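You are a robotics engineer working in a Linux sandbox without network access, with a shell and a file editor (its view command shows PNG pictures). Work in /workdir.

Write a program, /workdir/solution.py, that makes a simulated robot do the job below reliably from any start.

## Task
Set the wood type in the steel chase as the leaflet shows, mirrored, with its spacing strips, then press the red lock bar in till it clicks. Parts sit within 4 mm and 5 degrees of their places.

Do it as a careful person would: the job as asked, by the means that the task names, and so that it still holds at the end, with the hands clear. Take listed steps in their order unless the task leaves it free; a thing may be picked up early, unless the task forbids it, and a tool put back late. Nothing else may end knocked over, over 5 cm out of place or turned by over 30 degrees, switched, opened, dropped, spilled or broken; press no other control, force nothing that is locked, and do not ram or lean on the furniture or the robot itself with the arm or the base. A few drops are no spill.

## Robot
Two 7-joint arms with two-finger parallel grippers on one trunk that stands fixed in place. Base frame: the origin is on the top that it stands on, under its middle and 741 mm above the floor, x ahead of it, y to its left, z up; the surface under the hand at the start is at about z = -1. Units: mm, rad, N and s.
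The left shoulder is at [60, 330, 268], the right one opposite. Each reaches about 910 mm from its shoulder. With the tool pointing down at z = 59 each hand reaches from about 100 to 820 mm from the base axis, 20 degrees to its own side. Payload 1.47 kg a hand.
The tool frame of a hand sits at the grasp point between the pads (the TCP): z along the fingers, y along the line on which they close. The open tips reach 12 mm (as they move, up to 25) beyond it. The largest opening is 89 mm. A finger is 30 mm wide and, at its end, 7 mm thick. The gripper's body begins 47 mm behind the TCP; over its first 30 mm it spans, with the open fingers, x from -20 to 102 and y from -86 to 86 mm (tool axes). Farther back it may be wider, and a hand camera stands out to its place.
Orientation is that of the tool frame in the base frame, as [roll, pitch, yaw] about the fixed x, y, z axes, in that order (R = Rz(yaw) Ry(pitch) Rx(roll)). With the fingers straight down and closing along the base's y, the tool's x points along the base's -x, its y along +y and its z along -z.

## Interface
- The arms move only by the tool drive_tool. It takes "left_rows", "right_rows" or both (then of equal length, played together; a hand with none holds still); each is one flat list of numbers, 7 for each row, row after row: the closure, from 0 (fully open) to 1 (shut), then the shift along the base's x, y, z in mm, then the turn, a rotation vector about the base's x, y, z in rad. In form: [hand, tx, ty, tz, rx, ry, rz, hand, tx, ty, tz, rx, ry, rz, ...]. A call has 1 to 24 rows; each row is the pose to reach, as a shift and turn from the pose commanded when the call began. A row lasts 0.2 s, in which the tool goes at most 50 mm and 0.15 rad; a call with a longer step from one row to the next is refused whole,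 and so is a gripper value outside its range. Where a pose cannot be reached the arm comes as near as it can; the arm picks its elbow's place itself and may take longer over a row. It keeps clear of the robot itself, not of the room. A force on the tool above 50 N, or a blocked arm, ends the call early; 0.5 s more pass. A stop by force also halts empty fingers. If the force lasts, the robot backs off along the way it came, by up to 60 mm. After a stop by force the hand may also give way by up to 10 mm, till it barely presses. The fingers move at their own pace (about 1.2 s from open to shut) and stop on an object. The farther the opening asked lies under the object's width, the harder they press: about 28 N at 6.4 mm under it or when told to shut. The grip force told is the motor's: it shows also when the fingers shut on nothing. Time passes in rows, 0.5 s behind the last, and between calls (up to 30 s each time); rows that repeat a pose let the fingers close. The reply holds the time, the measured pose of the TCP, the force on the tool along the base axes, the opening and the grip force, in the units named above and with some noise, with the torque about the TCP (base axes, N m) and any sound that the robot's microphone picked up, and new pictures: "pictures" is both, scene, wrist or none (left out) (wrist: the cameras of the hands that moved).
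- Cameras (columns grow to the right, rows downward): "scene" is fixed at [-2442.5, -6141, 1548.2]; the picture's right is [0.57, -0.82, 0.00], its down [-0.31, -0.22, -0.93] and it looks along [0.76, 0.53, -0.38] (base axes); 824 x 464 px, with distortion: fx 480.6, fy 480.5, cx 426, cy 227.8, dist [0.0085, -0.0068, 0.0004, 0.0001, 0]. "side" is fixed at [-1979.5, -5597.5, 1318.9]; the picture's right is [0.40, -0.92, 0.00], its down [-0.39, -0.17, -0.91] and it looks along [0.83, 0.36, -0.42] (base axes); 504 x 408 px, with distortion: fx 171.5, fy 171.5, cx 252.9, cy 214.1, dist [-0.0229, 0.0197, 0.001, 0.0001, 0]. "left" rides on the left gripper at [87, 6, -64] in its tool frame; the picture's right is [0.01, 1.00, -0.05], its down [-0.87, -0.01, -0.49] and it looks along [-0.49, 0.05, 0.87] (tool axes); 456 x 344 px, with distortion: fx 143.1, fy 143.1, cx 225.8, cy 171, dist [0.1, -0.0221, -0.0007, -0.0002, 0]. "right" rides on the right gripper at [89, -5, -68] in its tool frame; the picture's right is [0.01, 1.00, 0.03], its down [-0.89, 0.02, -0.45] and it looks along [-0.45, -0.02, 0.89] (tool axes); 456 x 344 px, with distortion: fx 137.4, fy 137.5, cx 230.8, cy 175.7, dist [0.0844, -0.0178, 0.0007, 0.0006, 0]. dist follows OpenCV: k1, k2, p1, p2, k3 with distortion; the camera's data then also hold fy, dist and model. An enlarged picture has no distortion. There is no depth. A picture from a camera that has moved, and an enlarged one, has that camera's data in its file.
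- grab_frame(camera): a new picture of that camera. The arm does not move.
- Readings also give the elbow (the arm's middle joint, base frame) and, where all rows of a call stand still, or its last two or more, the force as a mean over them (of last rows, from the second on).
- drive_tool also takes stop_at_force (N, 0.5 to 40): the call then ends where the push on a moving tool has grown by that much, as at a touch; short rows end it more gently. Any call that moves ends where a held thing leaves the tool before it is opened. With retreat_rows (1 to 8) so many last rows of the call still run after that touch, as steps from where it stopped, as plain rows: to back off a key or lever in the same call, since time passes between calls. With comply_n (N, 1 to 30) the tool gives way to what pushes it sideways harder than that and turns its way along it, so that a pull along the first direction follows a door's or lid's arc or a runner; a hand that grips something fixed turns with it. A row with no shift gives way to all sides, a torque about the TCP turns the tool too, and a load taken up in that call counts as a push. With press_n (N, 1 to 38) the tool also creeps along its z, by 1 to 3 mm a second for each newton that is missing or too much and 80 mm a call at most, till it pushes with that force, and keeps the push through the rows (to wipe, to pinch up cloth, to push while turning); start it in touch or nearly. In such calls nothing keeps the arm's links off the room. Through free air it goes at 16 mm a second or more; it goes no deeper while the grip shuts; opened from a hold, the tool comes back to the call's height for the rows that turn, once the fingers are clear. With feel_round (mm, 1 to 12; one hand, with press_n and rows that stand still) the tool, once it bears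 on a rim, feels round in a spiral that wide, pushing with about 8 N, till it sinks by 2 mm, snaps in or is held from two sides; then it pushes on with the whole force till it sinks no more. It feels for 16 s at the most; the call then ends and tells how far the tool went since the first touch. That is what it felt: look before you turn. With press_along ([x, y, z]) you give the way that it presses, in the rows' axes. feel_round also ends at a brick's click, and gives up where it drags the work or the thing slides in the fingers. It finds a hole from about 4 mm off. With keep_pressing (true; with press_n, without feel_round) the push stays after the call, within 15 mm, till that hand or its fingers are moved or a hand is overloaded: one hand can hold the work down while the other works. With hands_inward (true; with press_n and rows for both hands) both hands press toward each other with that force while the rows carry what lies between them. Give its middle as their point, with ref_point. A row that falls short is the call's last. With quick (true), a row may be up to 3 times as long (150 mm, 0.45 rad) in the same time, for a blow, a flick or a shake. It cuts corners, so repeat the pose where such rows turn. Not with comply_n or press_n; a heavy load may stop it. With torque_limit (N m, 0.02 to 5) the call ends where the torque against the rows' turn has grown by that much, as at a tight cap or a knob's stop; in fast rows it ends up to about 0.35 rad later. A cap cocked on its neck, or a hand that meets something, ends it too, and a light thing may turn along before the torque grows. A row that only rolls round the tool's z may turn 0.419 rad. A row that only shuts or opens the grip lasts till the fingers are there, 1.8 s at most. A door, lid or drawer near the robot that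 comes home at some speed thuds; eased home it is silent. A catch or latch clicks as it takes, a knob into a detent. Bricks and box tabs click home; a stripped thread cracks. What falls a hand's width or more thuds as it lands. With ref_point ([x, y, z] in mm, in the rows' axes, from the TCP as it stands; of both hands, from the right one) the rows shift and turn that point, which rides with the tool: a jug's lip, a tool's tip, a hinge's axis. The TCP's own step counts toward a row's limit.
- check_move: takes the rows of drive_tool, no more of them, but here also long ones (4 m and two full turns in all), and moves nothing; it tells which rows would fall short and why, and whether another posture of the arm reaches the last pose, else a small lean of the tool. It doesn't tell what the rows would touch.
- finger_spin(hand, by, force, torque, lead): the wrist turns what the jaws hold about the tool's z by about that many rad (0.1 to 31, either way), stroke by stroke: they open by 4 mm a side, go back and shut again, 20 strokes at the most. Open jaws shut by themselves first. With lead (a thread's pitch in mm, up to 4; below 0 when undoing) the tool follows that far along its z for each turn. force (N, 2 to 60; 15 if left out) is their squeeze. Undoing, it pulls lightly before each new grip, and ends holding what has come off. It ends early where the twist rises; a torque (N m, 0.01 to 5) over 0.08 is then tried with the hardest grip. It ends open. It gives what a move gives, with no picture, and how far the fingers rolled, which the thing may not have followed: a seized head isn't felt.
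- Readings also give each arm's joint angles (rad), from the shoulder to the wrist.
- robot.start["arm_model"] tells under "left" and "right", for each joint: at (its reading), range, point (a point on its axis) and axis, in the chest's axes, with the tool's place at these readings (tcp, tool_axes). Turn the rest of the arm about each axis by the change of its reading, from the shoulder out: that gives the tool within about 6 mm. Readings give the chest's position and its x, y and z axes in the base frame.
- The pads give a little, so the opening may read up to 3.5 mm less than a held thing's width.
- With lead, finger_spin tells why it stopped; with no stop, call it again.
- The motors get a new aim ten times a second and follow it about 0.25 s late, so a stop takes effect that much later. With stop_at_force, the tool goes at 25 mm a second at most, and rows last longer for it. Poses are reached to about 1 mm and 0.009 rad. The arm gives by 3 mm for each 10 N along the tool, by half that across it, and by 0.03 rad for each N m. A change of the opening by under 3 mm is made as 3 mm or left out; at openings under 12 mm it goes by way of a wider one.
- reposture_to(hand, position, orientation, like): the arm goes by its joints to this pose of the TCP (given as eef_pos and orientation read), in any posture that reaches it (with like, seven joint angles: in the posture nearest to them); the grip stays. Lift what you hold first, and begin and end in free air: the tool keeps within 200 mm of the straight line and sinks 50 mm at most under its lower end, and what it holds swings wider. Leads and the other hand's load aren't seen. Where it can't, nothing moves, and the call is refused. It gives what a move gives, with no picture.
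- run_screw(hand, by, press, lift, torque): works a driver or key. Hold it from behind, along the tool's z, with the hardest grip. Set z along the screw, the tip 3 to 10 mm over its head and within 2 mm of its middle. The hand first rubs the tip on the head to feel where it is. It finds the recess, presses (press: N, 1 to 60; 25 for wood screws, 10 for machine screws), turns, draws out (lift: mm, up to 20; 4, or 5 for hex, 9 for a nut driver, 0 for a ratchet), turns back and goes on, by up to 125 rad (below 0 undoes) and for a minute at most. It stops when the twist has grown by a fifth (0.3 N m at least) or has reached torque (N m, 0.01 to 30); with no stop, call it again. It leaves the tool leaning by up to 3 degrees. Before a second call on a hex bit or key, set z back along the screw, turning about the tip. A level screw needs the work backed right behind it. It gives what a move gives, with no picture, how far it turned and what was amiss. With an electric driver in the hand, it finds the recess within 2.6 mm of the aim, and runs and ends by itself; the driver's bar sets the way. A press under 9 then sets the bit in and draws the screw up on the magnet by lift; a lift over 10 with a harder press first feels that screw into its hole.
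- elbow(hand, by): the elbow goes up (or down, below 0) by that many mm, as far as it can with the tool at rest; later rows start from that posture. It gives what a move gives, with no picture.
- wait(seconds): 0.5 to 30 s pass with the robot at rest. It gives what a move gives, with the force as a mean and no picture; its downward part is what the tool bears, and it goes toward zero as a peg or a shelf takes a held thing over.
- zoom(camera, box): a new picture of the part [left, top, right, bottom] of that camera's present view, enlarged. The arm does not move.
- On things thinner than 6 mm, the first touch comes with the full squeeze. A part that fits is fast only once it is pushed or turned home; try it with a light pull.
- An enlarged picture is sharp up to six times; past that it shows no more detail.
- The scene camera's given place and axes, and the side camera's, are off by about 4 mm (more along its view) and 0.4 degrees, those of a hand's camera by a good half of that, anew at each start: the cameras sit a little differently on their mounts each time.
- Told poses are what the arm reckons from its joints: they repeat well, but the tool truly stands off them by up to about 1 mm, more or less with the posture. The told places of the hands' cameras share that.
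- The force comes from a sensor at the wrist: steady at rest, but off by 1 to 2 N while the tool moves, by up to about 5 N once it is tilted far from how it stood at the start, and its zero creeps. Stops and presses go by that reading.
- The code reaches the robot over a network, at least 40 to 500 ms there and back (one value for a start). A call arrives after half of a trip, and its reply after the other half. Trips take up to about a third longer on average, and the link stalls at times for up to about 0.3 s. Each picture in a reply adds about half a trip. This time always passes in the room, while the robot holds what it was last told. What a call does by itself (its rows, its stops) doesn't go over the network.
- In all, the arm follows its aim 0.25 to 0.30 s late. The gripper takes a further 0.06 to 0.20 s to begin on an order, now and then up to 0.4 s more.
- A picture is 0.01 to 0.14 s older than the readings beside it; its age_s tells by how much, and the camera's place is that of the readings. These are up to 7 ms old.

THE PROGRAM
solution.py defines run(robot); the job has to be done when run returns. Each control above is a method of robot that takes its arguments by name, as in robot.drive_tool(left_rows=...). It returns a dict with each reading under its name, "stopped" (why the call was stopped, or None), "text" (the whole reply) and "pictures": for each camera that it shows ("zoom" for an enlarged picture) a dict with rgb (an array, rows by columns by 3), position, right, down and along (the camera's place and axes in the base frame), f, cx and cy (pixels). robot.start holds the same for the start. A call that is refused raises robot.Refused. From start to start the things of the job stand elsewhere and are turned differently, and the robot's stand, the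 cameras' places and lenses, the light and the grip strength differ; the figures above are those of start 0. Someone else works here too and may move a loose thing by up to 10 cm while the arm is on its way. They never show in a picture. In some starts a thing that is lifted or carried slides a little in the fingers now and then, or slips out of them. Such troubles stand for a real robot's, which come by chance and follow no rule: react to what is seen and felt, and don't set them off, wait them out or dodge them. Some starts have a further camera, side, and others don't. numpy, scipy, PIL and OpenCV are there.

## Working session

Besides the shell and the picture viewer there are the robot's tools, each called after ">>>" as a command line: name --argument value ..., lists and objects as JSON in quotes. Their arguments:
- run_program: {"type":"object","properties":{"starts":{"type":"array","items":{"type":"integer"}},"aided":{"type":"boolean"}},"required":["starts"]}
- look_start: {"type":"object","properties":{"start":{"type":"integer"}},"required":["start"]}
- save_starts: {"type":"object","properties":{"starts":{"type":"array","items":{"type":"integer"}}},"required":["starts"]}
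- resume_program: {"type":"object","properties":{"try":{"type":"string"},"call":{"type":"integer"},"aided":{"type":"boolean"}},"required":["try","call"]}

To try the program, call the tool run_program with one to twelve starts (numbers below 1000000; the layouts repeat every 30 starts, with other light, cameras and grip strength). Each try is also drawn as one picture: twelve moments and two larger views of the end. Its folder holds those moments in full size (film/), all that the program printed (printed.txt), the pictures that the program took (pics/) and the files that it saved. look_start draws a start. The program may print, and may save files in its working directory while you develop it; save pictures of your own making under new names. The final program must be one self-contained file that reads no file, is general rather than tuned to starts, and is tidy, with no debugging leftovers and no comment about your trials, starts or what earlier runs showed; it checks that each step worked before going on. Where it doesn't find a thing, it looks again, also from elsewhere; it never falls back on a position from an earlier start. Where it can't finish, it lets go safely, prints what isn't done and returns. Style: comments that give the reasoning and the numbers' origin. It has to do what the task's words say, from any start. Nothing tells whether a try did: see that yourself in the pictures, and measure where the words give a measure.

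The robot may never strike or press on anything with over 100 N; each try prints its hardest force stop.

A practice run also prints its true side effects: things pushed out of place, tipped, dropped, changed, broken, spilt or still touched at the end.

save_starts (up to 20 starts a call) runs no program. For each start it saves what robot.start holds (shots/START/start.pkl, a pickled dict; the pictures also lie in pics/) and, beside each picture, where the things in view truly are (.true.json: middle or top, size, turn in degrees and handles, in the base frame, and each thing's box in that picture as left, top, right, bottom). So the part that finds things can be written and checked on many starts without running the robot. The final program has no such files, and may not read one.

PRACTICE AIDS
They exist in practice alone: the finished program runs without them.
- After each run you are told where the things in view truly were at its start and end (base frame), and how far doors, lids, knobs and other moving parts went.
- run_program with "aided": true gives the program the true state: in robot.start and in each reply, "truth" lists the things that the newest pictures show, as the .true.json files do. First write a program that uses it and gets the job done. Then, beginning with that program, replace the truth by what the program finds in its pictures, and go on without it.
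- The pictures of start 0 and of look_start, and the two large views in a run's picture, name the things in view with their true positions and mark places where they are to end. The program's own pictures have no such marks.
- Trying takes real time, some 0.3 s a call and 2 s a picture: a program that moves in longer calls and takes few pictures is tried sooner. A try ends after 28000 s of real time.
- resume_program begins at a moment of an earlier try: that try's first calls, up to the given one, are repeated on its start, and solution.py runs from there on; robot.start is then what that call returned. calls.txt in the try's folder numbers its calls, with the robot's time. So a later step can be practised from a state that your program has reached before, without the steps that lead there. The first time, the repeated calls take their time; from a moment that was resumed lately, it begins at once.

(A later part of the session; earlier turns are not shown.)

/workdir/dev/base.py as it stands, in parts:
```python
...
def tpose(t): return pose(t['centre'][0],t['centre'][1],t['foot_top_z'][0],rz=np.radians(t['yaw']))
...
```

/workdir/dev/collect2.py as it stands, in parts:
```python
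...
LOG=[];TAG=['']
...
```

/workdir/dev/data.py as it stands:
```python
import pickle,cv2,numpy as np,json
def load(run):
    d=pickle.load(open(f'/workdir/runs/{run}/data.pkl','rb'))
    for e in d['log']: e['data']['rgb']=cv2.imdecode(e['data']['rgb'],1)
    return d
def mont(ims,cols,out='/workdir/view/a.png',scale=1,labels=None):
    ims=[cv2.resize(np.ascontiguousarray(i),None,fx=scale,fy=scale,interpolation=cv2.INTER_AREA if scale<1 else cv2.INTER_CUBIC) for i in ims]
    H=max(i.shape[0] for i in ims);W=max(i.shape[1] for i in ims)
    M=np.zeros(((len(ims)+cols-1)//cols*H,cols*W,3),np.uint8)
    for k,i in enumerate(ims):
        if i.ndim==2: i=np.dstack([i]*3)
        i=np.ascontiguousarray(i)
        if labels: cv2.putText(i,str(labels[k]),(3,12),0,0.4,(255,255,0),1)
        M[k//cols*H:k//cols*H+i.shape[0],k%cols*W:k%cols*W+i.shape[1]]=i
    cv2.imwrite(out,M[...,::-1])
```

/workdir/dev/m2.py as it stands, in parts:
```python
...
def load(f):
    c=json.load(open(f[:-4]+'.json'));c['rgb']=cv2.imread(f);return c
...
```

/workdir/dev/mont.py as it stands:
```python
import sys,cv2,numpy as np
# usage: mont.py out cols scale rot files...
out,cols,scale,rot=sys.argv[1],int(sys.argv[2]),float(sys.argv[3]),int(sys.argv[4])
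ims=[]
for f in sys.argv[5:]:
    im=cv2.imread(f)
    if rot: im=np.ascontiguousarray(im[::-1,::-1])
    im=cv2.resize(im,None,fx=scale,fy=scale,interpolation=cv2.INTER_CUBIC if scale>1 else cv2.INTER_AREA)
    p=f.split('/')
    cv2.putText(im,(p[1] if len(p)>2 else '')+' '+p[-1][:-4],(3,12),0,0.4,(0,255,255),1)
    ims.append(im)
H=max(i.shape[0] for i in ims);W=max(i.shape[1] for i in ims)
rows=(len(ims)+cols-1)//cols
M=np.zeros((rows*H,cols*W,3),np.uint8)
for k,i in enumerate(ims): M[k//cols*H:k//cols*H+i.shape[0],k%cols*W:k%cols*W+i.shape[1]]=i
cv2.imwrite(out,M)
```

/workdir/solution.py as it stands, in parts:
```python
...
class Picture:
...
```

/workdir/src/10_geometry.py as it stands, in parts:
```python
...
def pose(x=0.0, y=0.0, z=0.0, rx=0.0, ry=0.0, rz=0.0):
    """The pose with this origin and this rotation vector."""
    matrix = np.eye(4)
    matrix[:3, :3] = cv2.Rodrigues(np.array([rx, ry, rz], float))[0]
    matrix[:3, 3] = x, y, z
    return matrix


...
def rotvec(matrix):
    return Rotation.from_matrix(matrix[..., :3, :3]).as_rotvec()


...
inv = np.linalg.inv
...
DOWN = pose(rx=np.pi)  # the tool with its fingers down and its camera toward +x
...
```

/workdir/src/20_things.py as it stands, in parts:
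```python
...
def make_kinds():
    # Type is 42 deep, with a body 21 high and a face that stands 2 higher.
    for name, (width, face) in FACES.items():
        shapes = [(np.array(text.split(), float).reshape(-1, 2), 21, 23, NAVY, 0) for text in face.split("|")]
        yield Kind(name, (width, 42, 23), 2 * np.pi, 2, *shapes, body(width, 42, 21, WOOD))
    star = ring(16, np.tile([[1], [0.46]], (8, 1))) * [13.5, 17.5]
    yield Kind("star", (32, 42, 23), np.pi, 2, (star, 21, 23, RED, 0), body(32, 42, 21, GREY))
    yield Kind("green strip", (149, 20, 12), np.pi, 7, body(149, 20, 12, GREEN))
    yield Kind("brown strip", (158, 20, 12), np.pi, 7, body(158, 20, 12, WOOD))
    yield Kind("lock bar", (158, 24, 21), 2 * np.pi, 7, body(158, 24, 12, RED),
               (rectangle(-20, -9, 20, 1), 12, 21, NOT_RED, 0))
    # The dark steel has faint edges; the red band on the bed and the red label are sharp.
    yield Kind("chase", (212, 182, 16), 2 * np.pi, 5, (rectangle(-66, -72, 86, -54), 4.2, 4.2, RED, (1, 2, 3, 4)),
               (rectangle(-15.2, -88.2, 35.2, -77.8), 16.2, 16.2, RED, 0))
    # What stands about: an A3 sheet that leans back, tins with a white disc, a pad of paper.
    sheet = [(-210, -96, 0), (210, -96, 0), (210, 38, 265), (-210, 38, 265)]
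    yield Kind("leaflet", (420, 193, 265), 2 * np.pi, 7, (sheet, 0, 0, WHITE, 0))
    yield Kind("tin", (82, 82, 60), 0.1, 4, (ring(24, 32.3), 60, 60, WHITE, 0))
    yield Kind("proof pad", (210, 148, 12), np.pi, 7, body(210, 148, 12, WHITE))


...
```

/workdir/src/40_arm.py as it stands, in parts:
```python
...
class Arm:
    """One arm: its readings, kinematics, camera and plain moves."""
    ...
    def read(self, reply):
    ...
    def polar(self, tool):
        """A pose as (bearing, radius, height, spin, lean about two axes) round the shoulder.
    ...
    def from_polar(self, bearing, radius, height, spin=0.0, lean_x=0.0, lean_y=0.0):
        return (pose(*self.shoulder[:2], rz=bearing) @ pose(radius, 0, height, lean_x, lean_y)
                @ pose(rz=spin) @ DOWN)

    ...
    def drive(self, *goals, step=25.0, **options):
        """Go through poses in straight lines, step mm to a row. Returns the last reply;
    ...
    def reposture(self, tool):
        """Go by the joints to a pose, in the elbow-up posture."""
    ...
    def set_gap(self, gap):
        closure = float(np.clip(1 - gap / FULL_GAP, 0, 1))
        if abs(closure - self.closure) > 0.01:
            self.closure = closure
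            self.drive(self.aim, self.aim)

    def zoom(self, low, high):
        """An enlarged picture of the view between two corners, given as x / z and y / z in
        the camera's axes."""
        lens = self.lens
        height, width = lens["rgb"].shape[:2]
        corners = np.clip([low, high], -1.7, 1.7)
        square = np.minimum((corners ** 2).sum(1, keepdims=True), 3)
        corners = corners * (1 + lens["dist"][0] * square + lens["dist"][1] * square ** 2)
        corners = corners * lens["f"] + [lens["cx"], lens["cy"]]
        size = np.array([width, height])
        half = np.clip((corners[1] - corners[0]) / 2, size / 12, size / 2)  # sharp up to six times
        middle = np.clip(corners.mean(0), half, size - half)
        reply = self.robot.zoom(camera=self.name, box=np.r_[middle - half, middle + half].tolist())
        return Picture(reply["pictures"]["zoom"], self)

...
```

```bash
cd /workdir && sed -i 's/(210, 38, 265), (-210, 38, 265)/(210, 56, 265), (-210, 56, 265)/' src/20_things.py && cd dev && cat >> base.py <<'EOF'
def kname(t):
    n=t['name']
    if 'letter' in n: return n[-1].upper()
    for k,v in(('star','star'),('green','green strip'),('brown','brown strip'),('lock','lock bar'),('chase','chase'),('leaflet','leaflet'),('tin','tin'),('proof','proof pad')):
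        if k in n: return v
def kpose(t): return tpose(t)@pose(rz=np.pi/2*(kname(t)=='green strip'))
def layout(s):
    T={}
    for f in glob.glob(f'/workdir/shots/{s}/pics/*.true.json'):
        j=json.load(open(f))
        for t in (j if isinstance(j,list) else j.get('things',[])):
            if 'centre' in t and kname(t): T[t['name'],tuple(t['centre'])]=t
    return list(T.values())
EOF
cat > t11.py <<'EOF'
from base import *
for s in [i for i in range(30) if i!=4]+[34]:
    T=layout(s);out=[]
    for t in T:
        n=kname(t)
        if n in('A','T','leaflet','tin','proof pad'): continue
        x,y=t['centre'][:2];r=sorted([np.hypot(x-60,y-330),np.hypot(x-60,y+330)])
        if n=='chase': ch=np.round(r);continue
        if not any(225<v<700 for v in r) or np.hypot(x,y)<150: out.append(f'{n}({x:.0f},{y:.0f} r {r[0]:.0f},{r[1]:.0f})')
    print(s,len(T),ch,*out)
EOF
python t11.py; cat m2.py; grep -n "range" -A8 <(python -c "
import pickle;s=pickle.load(open('/workdir/shots/0/start.pkl','rb'));print('range',s['arm_model']['left']['range'],s['arm_model']['right']['range'])")
```

```text
0 16 [282. 531.] C(200,-405 r 159,748)
1 16 [276. 508.] R(108,-29 r 305,362) star(130,-500 r 184,833)
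2 16 [344. 462.]
3 16 [338. 416.] E(266,-380 r 212,739)
5 16 [286. 515.] W(124,26 r 311,362)
6 16 [304. 443.]
7 16 [296. 556.] C(265,412 r 221,770)
8 16 [358. 490.] brown strip(156,513 r 207,848) R(94,89 r 243,420)
9 16 [306. 524.] E(174,473 r 183,811)
10 16 [283. 526.] R(86,-95 r 236,426) R(19,436 r 114,767) Y(120,20 r 316,355) W(76,120 r 211,450) E(258,377 r 204,734)
11 16 [382. 420.] U(128,-34 r 304,370)
12 15 [292. 509.]
13 16 [256. 613.] E(247,434 r 214,787) star(149,467 r 163,802)
14 16 [317. 386.] brown strip(267,381 r 213,741)
15 16 [328. 559.] U(117,-79 r 257,413) W(36,-81 r 250,412) E(117,66 r 270,400)
16 16 [320. 483.] lock bar(90,-443 r 117,774)
17 16 [409. 417.] U(253,424 r 215,778) lock bar(248,-347 r 189,703)
18 16 [359. 538.] brown strip(255,382 r 202,738)
19 16 [257. 506.] U(271,376 r 216,737) R(63,-421 r 91,751) E(0,-136 r 203,470) star(128,30 r 308,366)
20 16 [225. 595.] C(98,423 r 100,754) R(86,79 r 252,410)
21 16 [210. 577.] green strip(84,490 r 162,820) C(184,419 r 153,759)
22 16 [222. 545.] C(114,-488 r 167,820) R(41,-90 r 241,420) R(-73,65 r 297,417) E(138,20 r 320,359) K(83,-412 r 85,742)
23 16 [314. 613.]
24 16 [352. 550.] C(213,-424 r 180,769) R(193,-360 r 136,703)
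25 16 [321. 599.] C(93,-431 r 106,762) E(157,-480 r 179,816)
26 15 [343. 534.]
27 16 [403. 511.] C(134,-14 r 325,352) E(245,351 r 186,706)
28 16 [353. 512.] C(280,365 r 223,729) star(156,427 r 136,763)
29 16 [402. 482.] brown strip(251,362 r 194,718) lock bar(202,-448 r 185,791)
34 16 [267. 490.] brown strip(221,375 r 167,723)
import sys,cv2,numpy as np,json,glob
def load(f):
    c=json.load(open(f[:-4]+'.json'));c['rgb']=cv2.imread(f);return c
def proj(c,P):
    x=(P-c['position'])@np.array([c['right'],c['down'],c['along']]).T
    return x[...,:2]/x[...,2:]*c['f']+[c['cx'],c['cy']]
def rect(n,o,x0,z1,s,g):
    c=load(f'runs/007_start19/pics/{n}_zoom.png')
    X,Z=np.meshgrid(x0+np.arange(540)/s,z1-np.arange(500)/s)
    P=np.stack([X,0*X,Z],-1)+o
    im=cv2.remap(c['rgb'],proj(c,P).astype(np.float32),None,cv2.INTER_CUBIC);im=(255*(im/255.)**.55).astype(np.uint8)
    for x in range(-400,400,g):
        for z in range(-100,600,g): cv2.circle(im,(int((x-x0)*s),int((z1-z)*s)),2 if x==0 or z==0 else 1,(0,255,255) if x%(5*g)==0 or z%(5*g)==0 else (0,160,0),-1)
    return im
o=np.array([300,149.7,249.9])
ims=[rect('010',o,-15,70,5,10),rect('016',o,-150,330,1.4,20),rect('019',o,-120,150,2.8,10),rect('020',o,-200,330,1.4,20),rect('021',[60,330,0],-200,400,1.2,20),rect('022',[0,0,0],-120,180,2.4,10)]
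cv2.imwrite('view/a.png',np.vstack([np.hstack(ims[:3]),np.hstack(ims[3:])]))
1:range [[-3.05433, 3.05433], [-2.02458, 2.05949], [-3.05433, 3.05433], [-0.05236, 3.15905], [-3.05433, 3.05433], [-1.65806, 3.10669], [-3.05433, 3.05433]] [[-3.05433, 3.05433], [-2.02458, 2.05949], [-3.05433, 3.05433], [-0.05236, 3.15905], [-3.05433, 3.05433], [-1.65806, 3.10669], [-3.05433, 3.05433]]
```

```bash
cd /workdir && python - <<'EOF'
p='/workdir/src/40_arm.py'; s=open(p).read()
s=s.replace('''        reply = self.robot.zoom(camera=self.name, box=np.r_[middle - half, middle + half].tolist())
        return Picture(reply["pictures"]["zoom"], self)''','''        reply = self.robot.zoom(camera=self.name, box=np.r_[middle - half, middle + half].tolist())
        return reply["pictures"]["zoom"]''')
open(p,'w').write(s)
EOF
cat > dev/build.sh <<'EOF'
#!/bin/bash
# build.sh [extra files...] : concatenates src/*.py and extras into solution.py
cd /workdir && cat src/*.py "$@" > solution.py && python -m py_compile solution.py && rm -rf __pycache__ && wc -l solution.py
EOF
chmod +x dev/build.sh
cat > dev/e1.py <<'EOF'
np.set_printoptions(suppress=True,precision=2,linewidth=200)
def run(robot):
    a=Arm(robot,'right')
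    rep=robot.zoom(camera='right',box=[100,100,200,180]); print({k:v for k,v in rep.items() if k!='pictures'})
    for spin in (0,1.57,2.6):
        a.reposture(a.from_polar(0,300,300,spin)); a.set_gap(55)
        a.reposture(a.from_polar(0,240,80,spin))
        for r in (205,185,165,145,125,105,88):
            t=a.from_polar(0,r,70,spin)
            try:
                rep=a.read(robot.reposture_to(hand='right',position=t[:3,3].tolist(),orientation=Rotation.from_matrix(t[:3,:3]).as_euler('xyz').tolist()))
                a.aim=t
                print(spin,r,a.joints,rep['t'],rep['stopped'])
            except robot.Refused as e: print(spin,r,str(e)[:150])
EOF
dev/build.sh dev/e1.py
```

```text
626 solution.py
```

>>> run_program --starts '[6]' --aided true

```text
start 6: the program ran to its end; ended at 38 s after 29 calls; force stops 0; side effects: none; picture: runs/010_start6/film.png
truly, at the start (base frame, mm): steel chase middle [231.0, 79.0, 3.0], turned -92.0 degrees; green spacing strip middle [472.0, -98.0, 1.0], turned -2.0 degrees; brown spacing strip middle [590.0, 384.0, 1.0], turned -135.0 degrees; brown spacing strip middle [230.0, 304.0, 1.0], turned 105.0 degrees; wood letter u middle [380.0, 369.0, 7.0], turned -125.0 degrees; wood letter r middle [428.0, 239.0, 7.0], turned 30.0 degrees; wood letter r middle [250.0, -477.0, 7.0], turned 108.0 degrees; wood letter y middle [469.0, 84.0, 7.0], turned 22.0 degrees; wood letter w middle [166.0, -315.0, 7.0], turned 148.0 degrees; wood letter e middle [516.0, 171.0, 7.0], turned 58.0 degrees; wood letter k middle [115.0, -115.0, 7.0], turned 21.0 degrees; star block middle [377.0, 500.0, 7.0], turned -110.0 degrees; lock bar middle [292.0, -356.0, 6.0], turned 46.0 degrees; leaflet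 middle [655.0, 40.0, 128.0], turned -100.0 degrees; wood letter t middle [370.0, -185.0, 7.0], turned -114.0 degrees; wood letter a middle [297.0, -139.0, 7.0], turned -109.0 degrees
truly, at the end (base frame, mm): steel chase middle [231.0, 79.0, 3.0], turned -92.0 degrees; green spacing strip middle [472.0, -98.0, 1.0], turned -2.0 degrees; brown spacing strip middle [590.0, 384.0, 1.0], turned -135.0 degrees; brown spacing strip middle [230.0, 304.0, 1.0], turned 105.0 degrees; wood letter u middle [380.0, 369.0, 7.0], turned -125.0 degrees; wood letter r middle [428.0, 239.0, 7.0], turned 30.0 degrees; wood letter r middle [250.0, -477.0, 7.0], turned 108.0 degrees; wood letter y middle [469.0, 84.0, 7.0], turned 22.0 degrees; wood letter w middle [166.0, -315.0, 7.0], turned 148.0 degrees; wood letter e middle [140.0, -401.0, 7.0], turned 147.0 degrees; wood letter e middle [516.0, 171.0, 7.0], turned 58.0 degrees; wood letter k middle [115.0, -115.0, 7.0], turned 21.0 degrees; star block middle [377.0, 500.0, 7.0], turned -110.0 degrees; lock bar middle [292.0, -356.0, 6.0], turned 46.0 degrees; wood letter a middle [297.0, -139.0, 7.0], turned -109.0 degrees; wood letter t middle [370.0, -185.0, 7.0], turned -114.0 degrees
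18.0]}, {'name': 'wood letter r', 'centre': [250.0, -477.0, 7.0], 'size': [32.0, 42.0, 23.0], 'yaw': 108.0, 'tilt': 0, 'foot_top_z': [-5.0, 18.0]}, {'name': 'wood letter y', 'centre': [469.0, 84.0, 7.0], 'size': [36.0, 42.0, 23.0], 'yaw': 22.0, 'tilt': 0, 'foot_top_z': [-5.0, 18.0]}, {'name': 'wood letter w', 'centre': [166.0, -315.0, 7.0], 'size': [44.0, 42.0, 23.0], 'yaw': 148.0, 'tilt': 0, 'foot_top_z': [-5.0, 18.0]}, {'name': 'wood letter e', 'centre': [516.0, 171.0, 7.0], 'size': [24.0, 42.0, 23.0], 'yaw': 58.0, 'tilt': 0, 'foot_top_z': [-5.0, 18.0]}, {'name': 'wood letter k', 'centre': [115.0, -115.0, 7.0], 'size': [34.0, 42.0, 23.0], 'yaw': 21.0, 'tilt': 0, 'foot_top_z': [-5.0, 18.0]}, {'name': 'star block', 'centre': [377.0, 500.0, 7.0], 'size': [32.0, 42.0, 23.0], 'yaw': -110.0, 'tilt': 0, 'foot_top_z': [-5.0, 18.0]}, {'name': 'lock bar', 'centre': [292.0, -356.0, 6.0], 'size': [158.0, 24.0, 21.0], 'yaw': 46.0, 'tilt': 0, 'foot_top_z': [-5.0, 16.0]}, {'name': 'leaflet', 'centre': [655.0, 40.0, 128.0], 'size': [420.0, 193.0, 265.0], 'yaw': -100.0, 'tilt': 0, 'foot_top_z': [-5.0, 260.0]}, {'name': 'wood letter t', 'centre': [370.0, -185.0, 7.0], 'size': [26.0, 42.0, 23.0], 'yaw': -114.0, 'tilt': 0, 'foot_top_z': [-5.0, 18.0]}, {'name': 'wood letter a', 'centre': [297.0, -139.0, 7.0], 'size': [40.0, 42.0, 23.0], 'yaw': -109.0, 'tilt': 0, 'foot_top_z': [-5.0, 18.0]}]}
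0 205 [ 0.67 -0.98 -0.94  3.08 -0.91  1.02  0.61] 9.2 None
0 185 [ 0.59 -1.12 -0.92  3.15 -0.92  1.12  0.59] 10.3 None
0 165 [ 0.78 -1.78 -1.25  3.16 -1.24  1.78  0.79] 11.9 None
0 145 [ 1.4  -0.73 -0.97  2.96  2.31 -0.84 -1.94] 16.8 None
0 125 it found no way there; nothing moved
0 105 it found no way there; nothing moved
0 88 it found no way there; nothing moved
1.57 205 [ 0.62 -0.94 -0.9   3.09 -0.87  0.97 -1.  ] 24.3 None
1.57 185 [ 0.64 -1.19 -0.99  3.14 -0.99  1.19 -0.94] 25.5 None
1.57 165 [ 0.78 -1.79 -1.26  3.16 -1.25  1.78 -0.78] 27.1 None
1.57 145 it found no way there; nothing moved
1.57 125 it found no way there; nothing moved
1.57 105 it found no way there; nothing moved
1.57 88 it found no way there; nothing moved
2.6 205 [ 0.78 -1.12 -1.08  3.06 -1.05  1.16 -1.9 ] 34.4 None
2.6 185 [ 0.76 -1.38 -1.14  3.12 -1.13  1.39 -1.86] 35.6 None
2.6 165 [ 0.78 -1.79 -1.25  3.16 -1.25  1.78 -1.8 ] 36.9 None
2.6 145 it found no way there; nothing moved
2.6 125 it found no way there; nothing moved
2.6 105 it found no way there; nothing moved
2.6 88 it found no way there; nothing moved
```

```bash
cd /workdir && cat > dev/e1.py <<'EOF'
np.set_printoptions(suppress=True,precision=2,linewidth=200)
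import pickle
def go(arm,tool):
    a,b=arm.polar(arm.aim),arm.polar(tool)
    n=int(max(abs(a[0]-b[0])/1.1,abs(a[1]-b[1])/200))+1
    for i in range(n):
        if not arm.reposture(arm.from_polar(*(a+(b-a)*(i+1)/n))): print('refused',arm.name,a,b); return False
    return True
def check(a,tools):
    rows=[[a.closure,*(t[:3,3]-a.aim[:3,3]),*rotvec(t@inv(a.aim))] for t in tools]
    r=a.robot.check_move(**{a.name+'_rows':np.ravel(rows).tolist()}); r.pop('truth',None); return r
def run(robot):
    l=Arm(robot,'left');a=Arm(robot,'right');LOG=[]
    for b in (l,a):
        t=b.aim.copy(); t[2,3]=345; b.drive(t,step=45)
    go(l,l.from_polar(1.9,400,345,np.pi/2))
    a.set_gap(58)
    for az in (0,-.6):
        for yaw in (0,1.57,-1.57):
            u=np.array([np.cos(az),np.sin(az)])
            if not go(a,pose(*u*260,90,rz=az+yaw)@DOWN): continue
            for z in (30,70,150):
                D=200-np.arange(24)*6
                tools=[pose(*u*d,z,rz=az+yaw)@DOWN for d in D]
                r=check(a,tools);LOG.append((az,yaw,z,tools,r));print(az,yaw,z,r['text'][:230])
    go(a,pose(230,-20,120,rz=0)@DOWN)
    P=[a.zoom((-.6,-.2),(.6,1.0))]
    go(a,pose(0,-130,250,rz=-1.2)@pose(ry=.5)@DOWN);P.append(a.zoom((-.7,-.7),(.7,.5)))
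    go(a,pose(200,0,250,rz=1.57)@DOWN);P.append(a.zoom((-1.2,-.9),(1.2,.5)))
    pickle.dump((LOG,P),open('log.pkl','wb'))
EOF
dev/build.sh dev/e1.py
```

```text
642 solution.py
```

>>> run_program --starts '[2]' --aided true

```text
start 2: the program ran to its end; ended at 57 s after 35 calls; force stops 0; side effects: none; picture: runs/011_start2/film.png
truly, at the start (base frame, mm): steel chase middle [288.0, 72.0, -1.0], turned -92.0 degrees; green spacing strip middle [508.0, -241.0, -3.0], turned -23.0 degrees; brown spacing strip middle [359.0, 488.0, -3.0], turned -3.0 degrees; brown spacing strip middle [355.0, 242.0, -3.0], turned -1.0 degrees; wood letter r middle [514.0, -391.0, 3.0], turned 96.0 degrees; wood letter r middle [356.0, -158.0, 3.0], turned 108.0 degrees; wood letter y middle [361.0, 314.0, 3.0], turned 77.0 degrees; wood letter e middle [301.0, -253.0, 3.0], turned -90.0 degrees; wood letter e middle [449.0, -108.0, 3.0], turned 18.0 degrees; wood letter k middle [247.0, 323.0, 3.0], turned 73.0 degrees; lock bar middle [356.0, -377.0, 2.0], turned 58.0 degrees; leaflet middle [595.0, 79.0, 124.0], turned -76.0 degrees; red poster ink tin middle [614.0, 378.0, 21.0], turned -146.0 degrees; navy poster ink tin middle [553.0, 533.0, 21.0], turned -137.0 degrees; wood letter t middle [404.0, -239.0, 3.0], turned -105.0 degrees; wood letter a middle [277.0, -177.0, 3.0], turned -44.0 degrees
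truly, at the end (base frame, mm): steel chase middle [288.0, 72.0, -1.0], turned -92.0 degrees; green spacing strip middle [508.0, -241.0, -3.0], turned -23.0 degrees; brown spacing strip middle [359.0, 488.0, -3.0], turned -3.0 degrees; brown spacing strip middle [355.0, 242.0, -3.0], turned -1.0 degrees; wood letter u middle [103.0, -82.0, 3.0], turned 111.0 degrees; wood letter r middle [514.0, -391.0, 3.0], turned 96.0 degrees; wood letter r middle [356.0, -158.0, 3.0], turned 108.0 degrees; wood letter y middle [361.0, 314.0, 3.0], turned 77.0 degrees; wood letter e middle [301.0, -253.0, 3.0], turned -90.0 degrees; wood letter e middle [449.0, -108.0, 3.0], turned 18.0 degrees; wood letter k middle [247.0, 323.0, 3.0], turned 73.0 degrees; lock bar middle [356.0, -377.0, 2.0], turned 58.0 degrees; wood letter a middle [277.0, -177.0, 3.0], turned -44.0 degrees; wood letter t middle [404.0, -239.0, 3.0], turned -105.0 degrees; leaflet middle [595.0, 79.0, 124.0], turned -76.0 degrees
osture reaches the last pose from here)
0 1.57 150 right hand would fall short: row 24 (row 24: the arm would meet the robot's body; short by 8.0 mm and 0.0 rad; no clear posture reaches the last pose from here; it does with the tool turned by [0.0, 0.262, 0.0] rad about the base 
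0 -1.57 30 right hand would fall short: row 17, 18, 19, 20, 21, 22, 23, 24 (row 17: the arm would meet the robot's body; short by 6.0 mm and 0.0 rad; no clear posture reaches the last pose from here)
0 -1.57 70 right hand would fall short: row 20, 21, 22, 23, 24 (row 20: the arm would meet the robot's body; short by 4.0 mm and 0.0 rad; no clear posture reaches the last pose from here)
0 -1.57 150 right hand would fall short: row 24 (row 24: the arm would meet the robot's body; short by 8.0 mm and 0.0 rad; no clear posture reaches the last pose from here; it does with the tool turned by [-0.192, 0.192, 0.0] rad about the ba
-0.6 0 30 right hand would fall short: row 23, 24 (row 23: the arm would meet the robot's body; short by 5.0 mm and 0.0 rad; no clear posture reaches the last pose from here; it does with the tool turned by [-0.052, 0.262, 0.0] rad about th
-0.6 0 70 every row is in reach
-0.6 0 150 every row is in reach
-0.6 1.57 30 right hand would fall short: row 17, 18, 19, 20, 21, 22, 23, 24 (row 17: the arm would meet the robot's body; short by 7.0 mm and 0.0 rad; no clear posture reaches the last pose from here)
-0.6 1.57 70 right hand would fall short: row 20, 21, 22, 23, 24 (row 20: the arm would meet the robot's body; short by 5.0 mm and 0.0 rad; no clear posture reaches the last pose from here)
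-0.6 1.57 150 right hand would fall short: row 23, 24 (row 23: the arm would meet the robot's body; short by 4.0 mm and 0.0 rad; no clear posture reaches the last pose from here; it does with the tool turned by [0.14, 0.209, 0.0] rad about the 
-0.6 -1.57 30 right hand would fall short: row 12, 17, 18, 19, 20, 21, 22, 23, 24 (row 12: the arm would meet the robot's body; short by 5.0 mm and 0.0 rad; no clear posture reaches the last pose from here)
-0.6 -1.57 70 right hand would fall short: row 20, 21, 22, 23, 24 (row 20: the arm would meet the robot's body; short by 5.0 mm and 0.0 rad; no clear posture reaches the last pose from here)
-0.6 -1.57 150 right hand would fall short: row 23, 24 (row 23: the arm would meet the robot's body; short by 4.0 mm and 0.0 rad; no clear posture reaches the last pose from here; it does with the tool turned by [-0.209, 0.14, 0.0] rad about the
```

```bash
cd /workdir && head -5 runs/011_start2/printed.txt | cut -c1-200; python -c "
import pickle;L,P=pickle.load(open('runs/011_start2/log.pkl','rb'));print(L[0][4])"; python dev/mont.py view/a.png 3 1.3 1 runs/011_start2/pics/*zoom.png
```

```text
0 0 30 right hand would fall short: row 23, 24 (row 23: the arm would meet the robot's body; short by 4.0 mm and 0.0 rad; no clear posture reaches the last pose from here; it does with the tool turned
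0 0 70 every row is in reach
0 0 150 every row is in reach
0 1.57 30 right hand would fall short: row 17, 18, 19, 20, 21, 22, 23, 24 (row 17: the arm would meet the robot's body; short by 6.0 mm and 0.0 rad; no clear posture reaches the last pose from here)
0 1.57 70 right hand would fall short: row 20, 21, 22, 23, 24 (row 20: the arm would meet the robot's body; short by 4.0 mm and 0.0 rad; no clear posture reaches the last pose from here)
{'stopped': None, 'text': "right hand would fall short: row 23, 24 (row 23: the arm would meet the robot's body; short by 4.0 mm and 0.0 rad; no clear posture reaches the last pose from here; it does with the tool turned by [-0.192, 0.192, 0.0] rad about the base axes)", 'right hand would fall short': "row 23, 24 (row 23: the arm would meet the robot's body; short by 4.0 mm and 0.0 rad; no clear posture reaches the last pose from here; it does with the tool turned by [-0.192, 0.192, 0.0] rad about the base axes)", 'pictures': {}}
```

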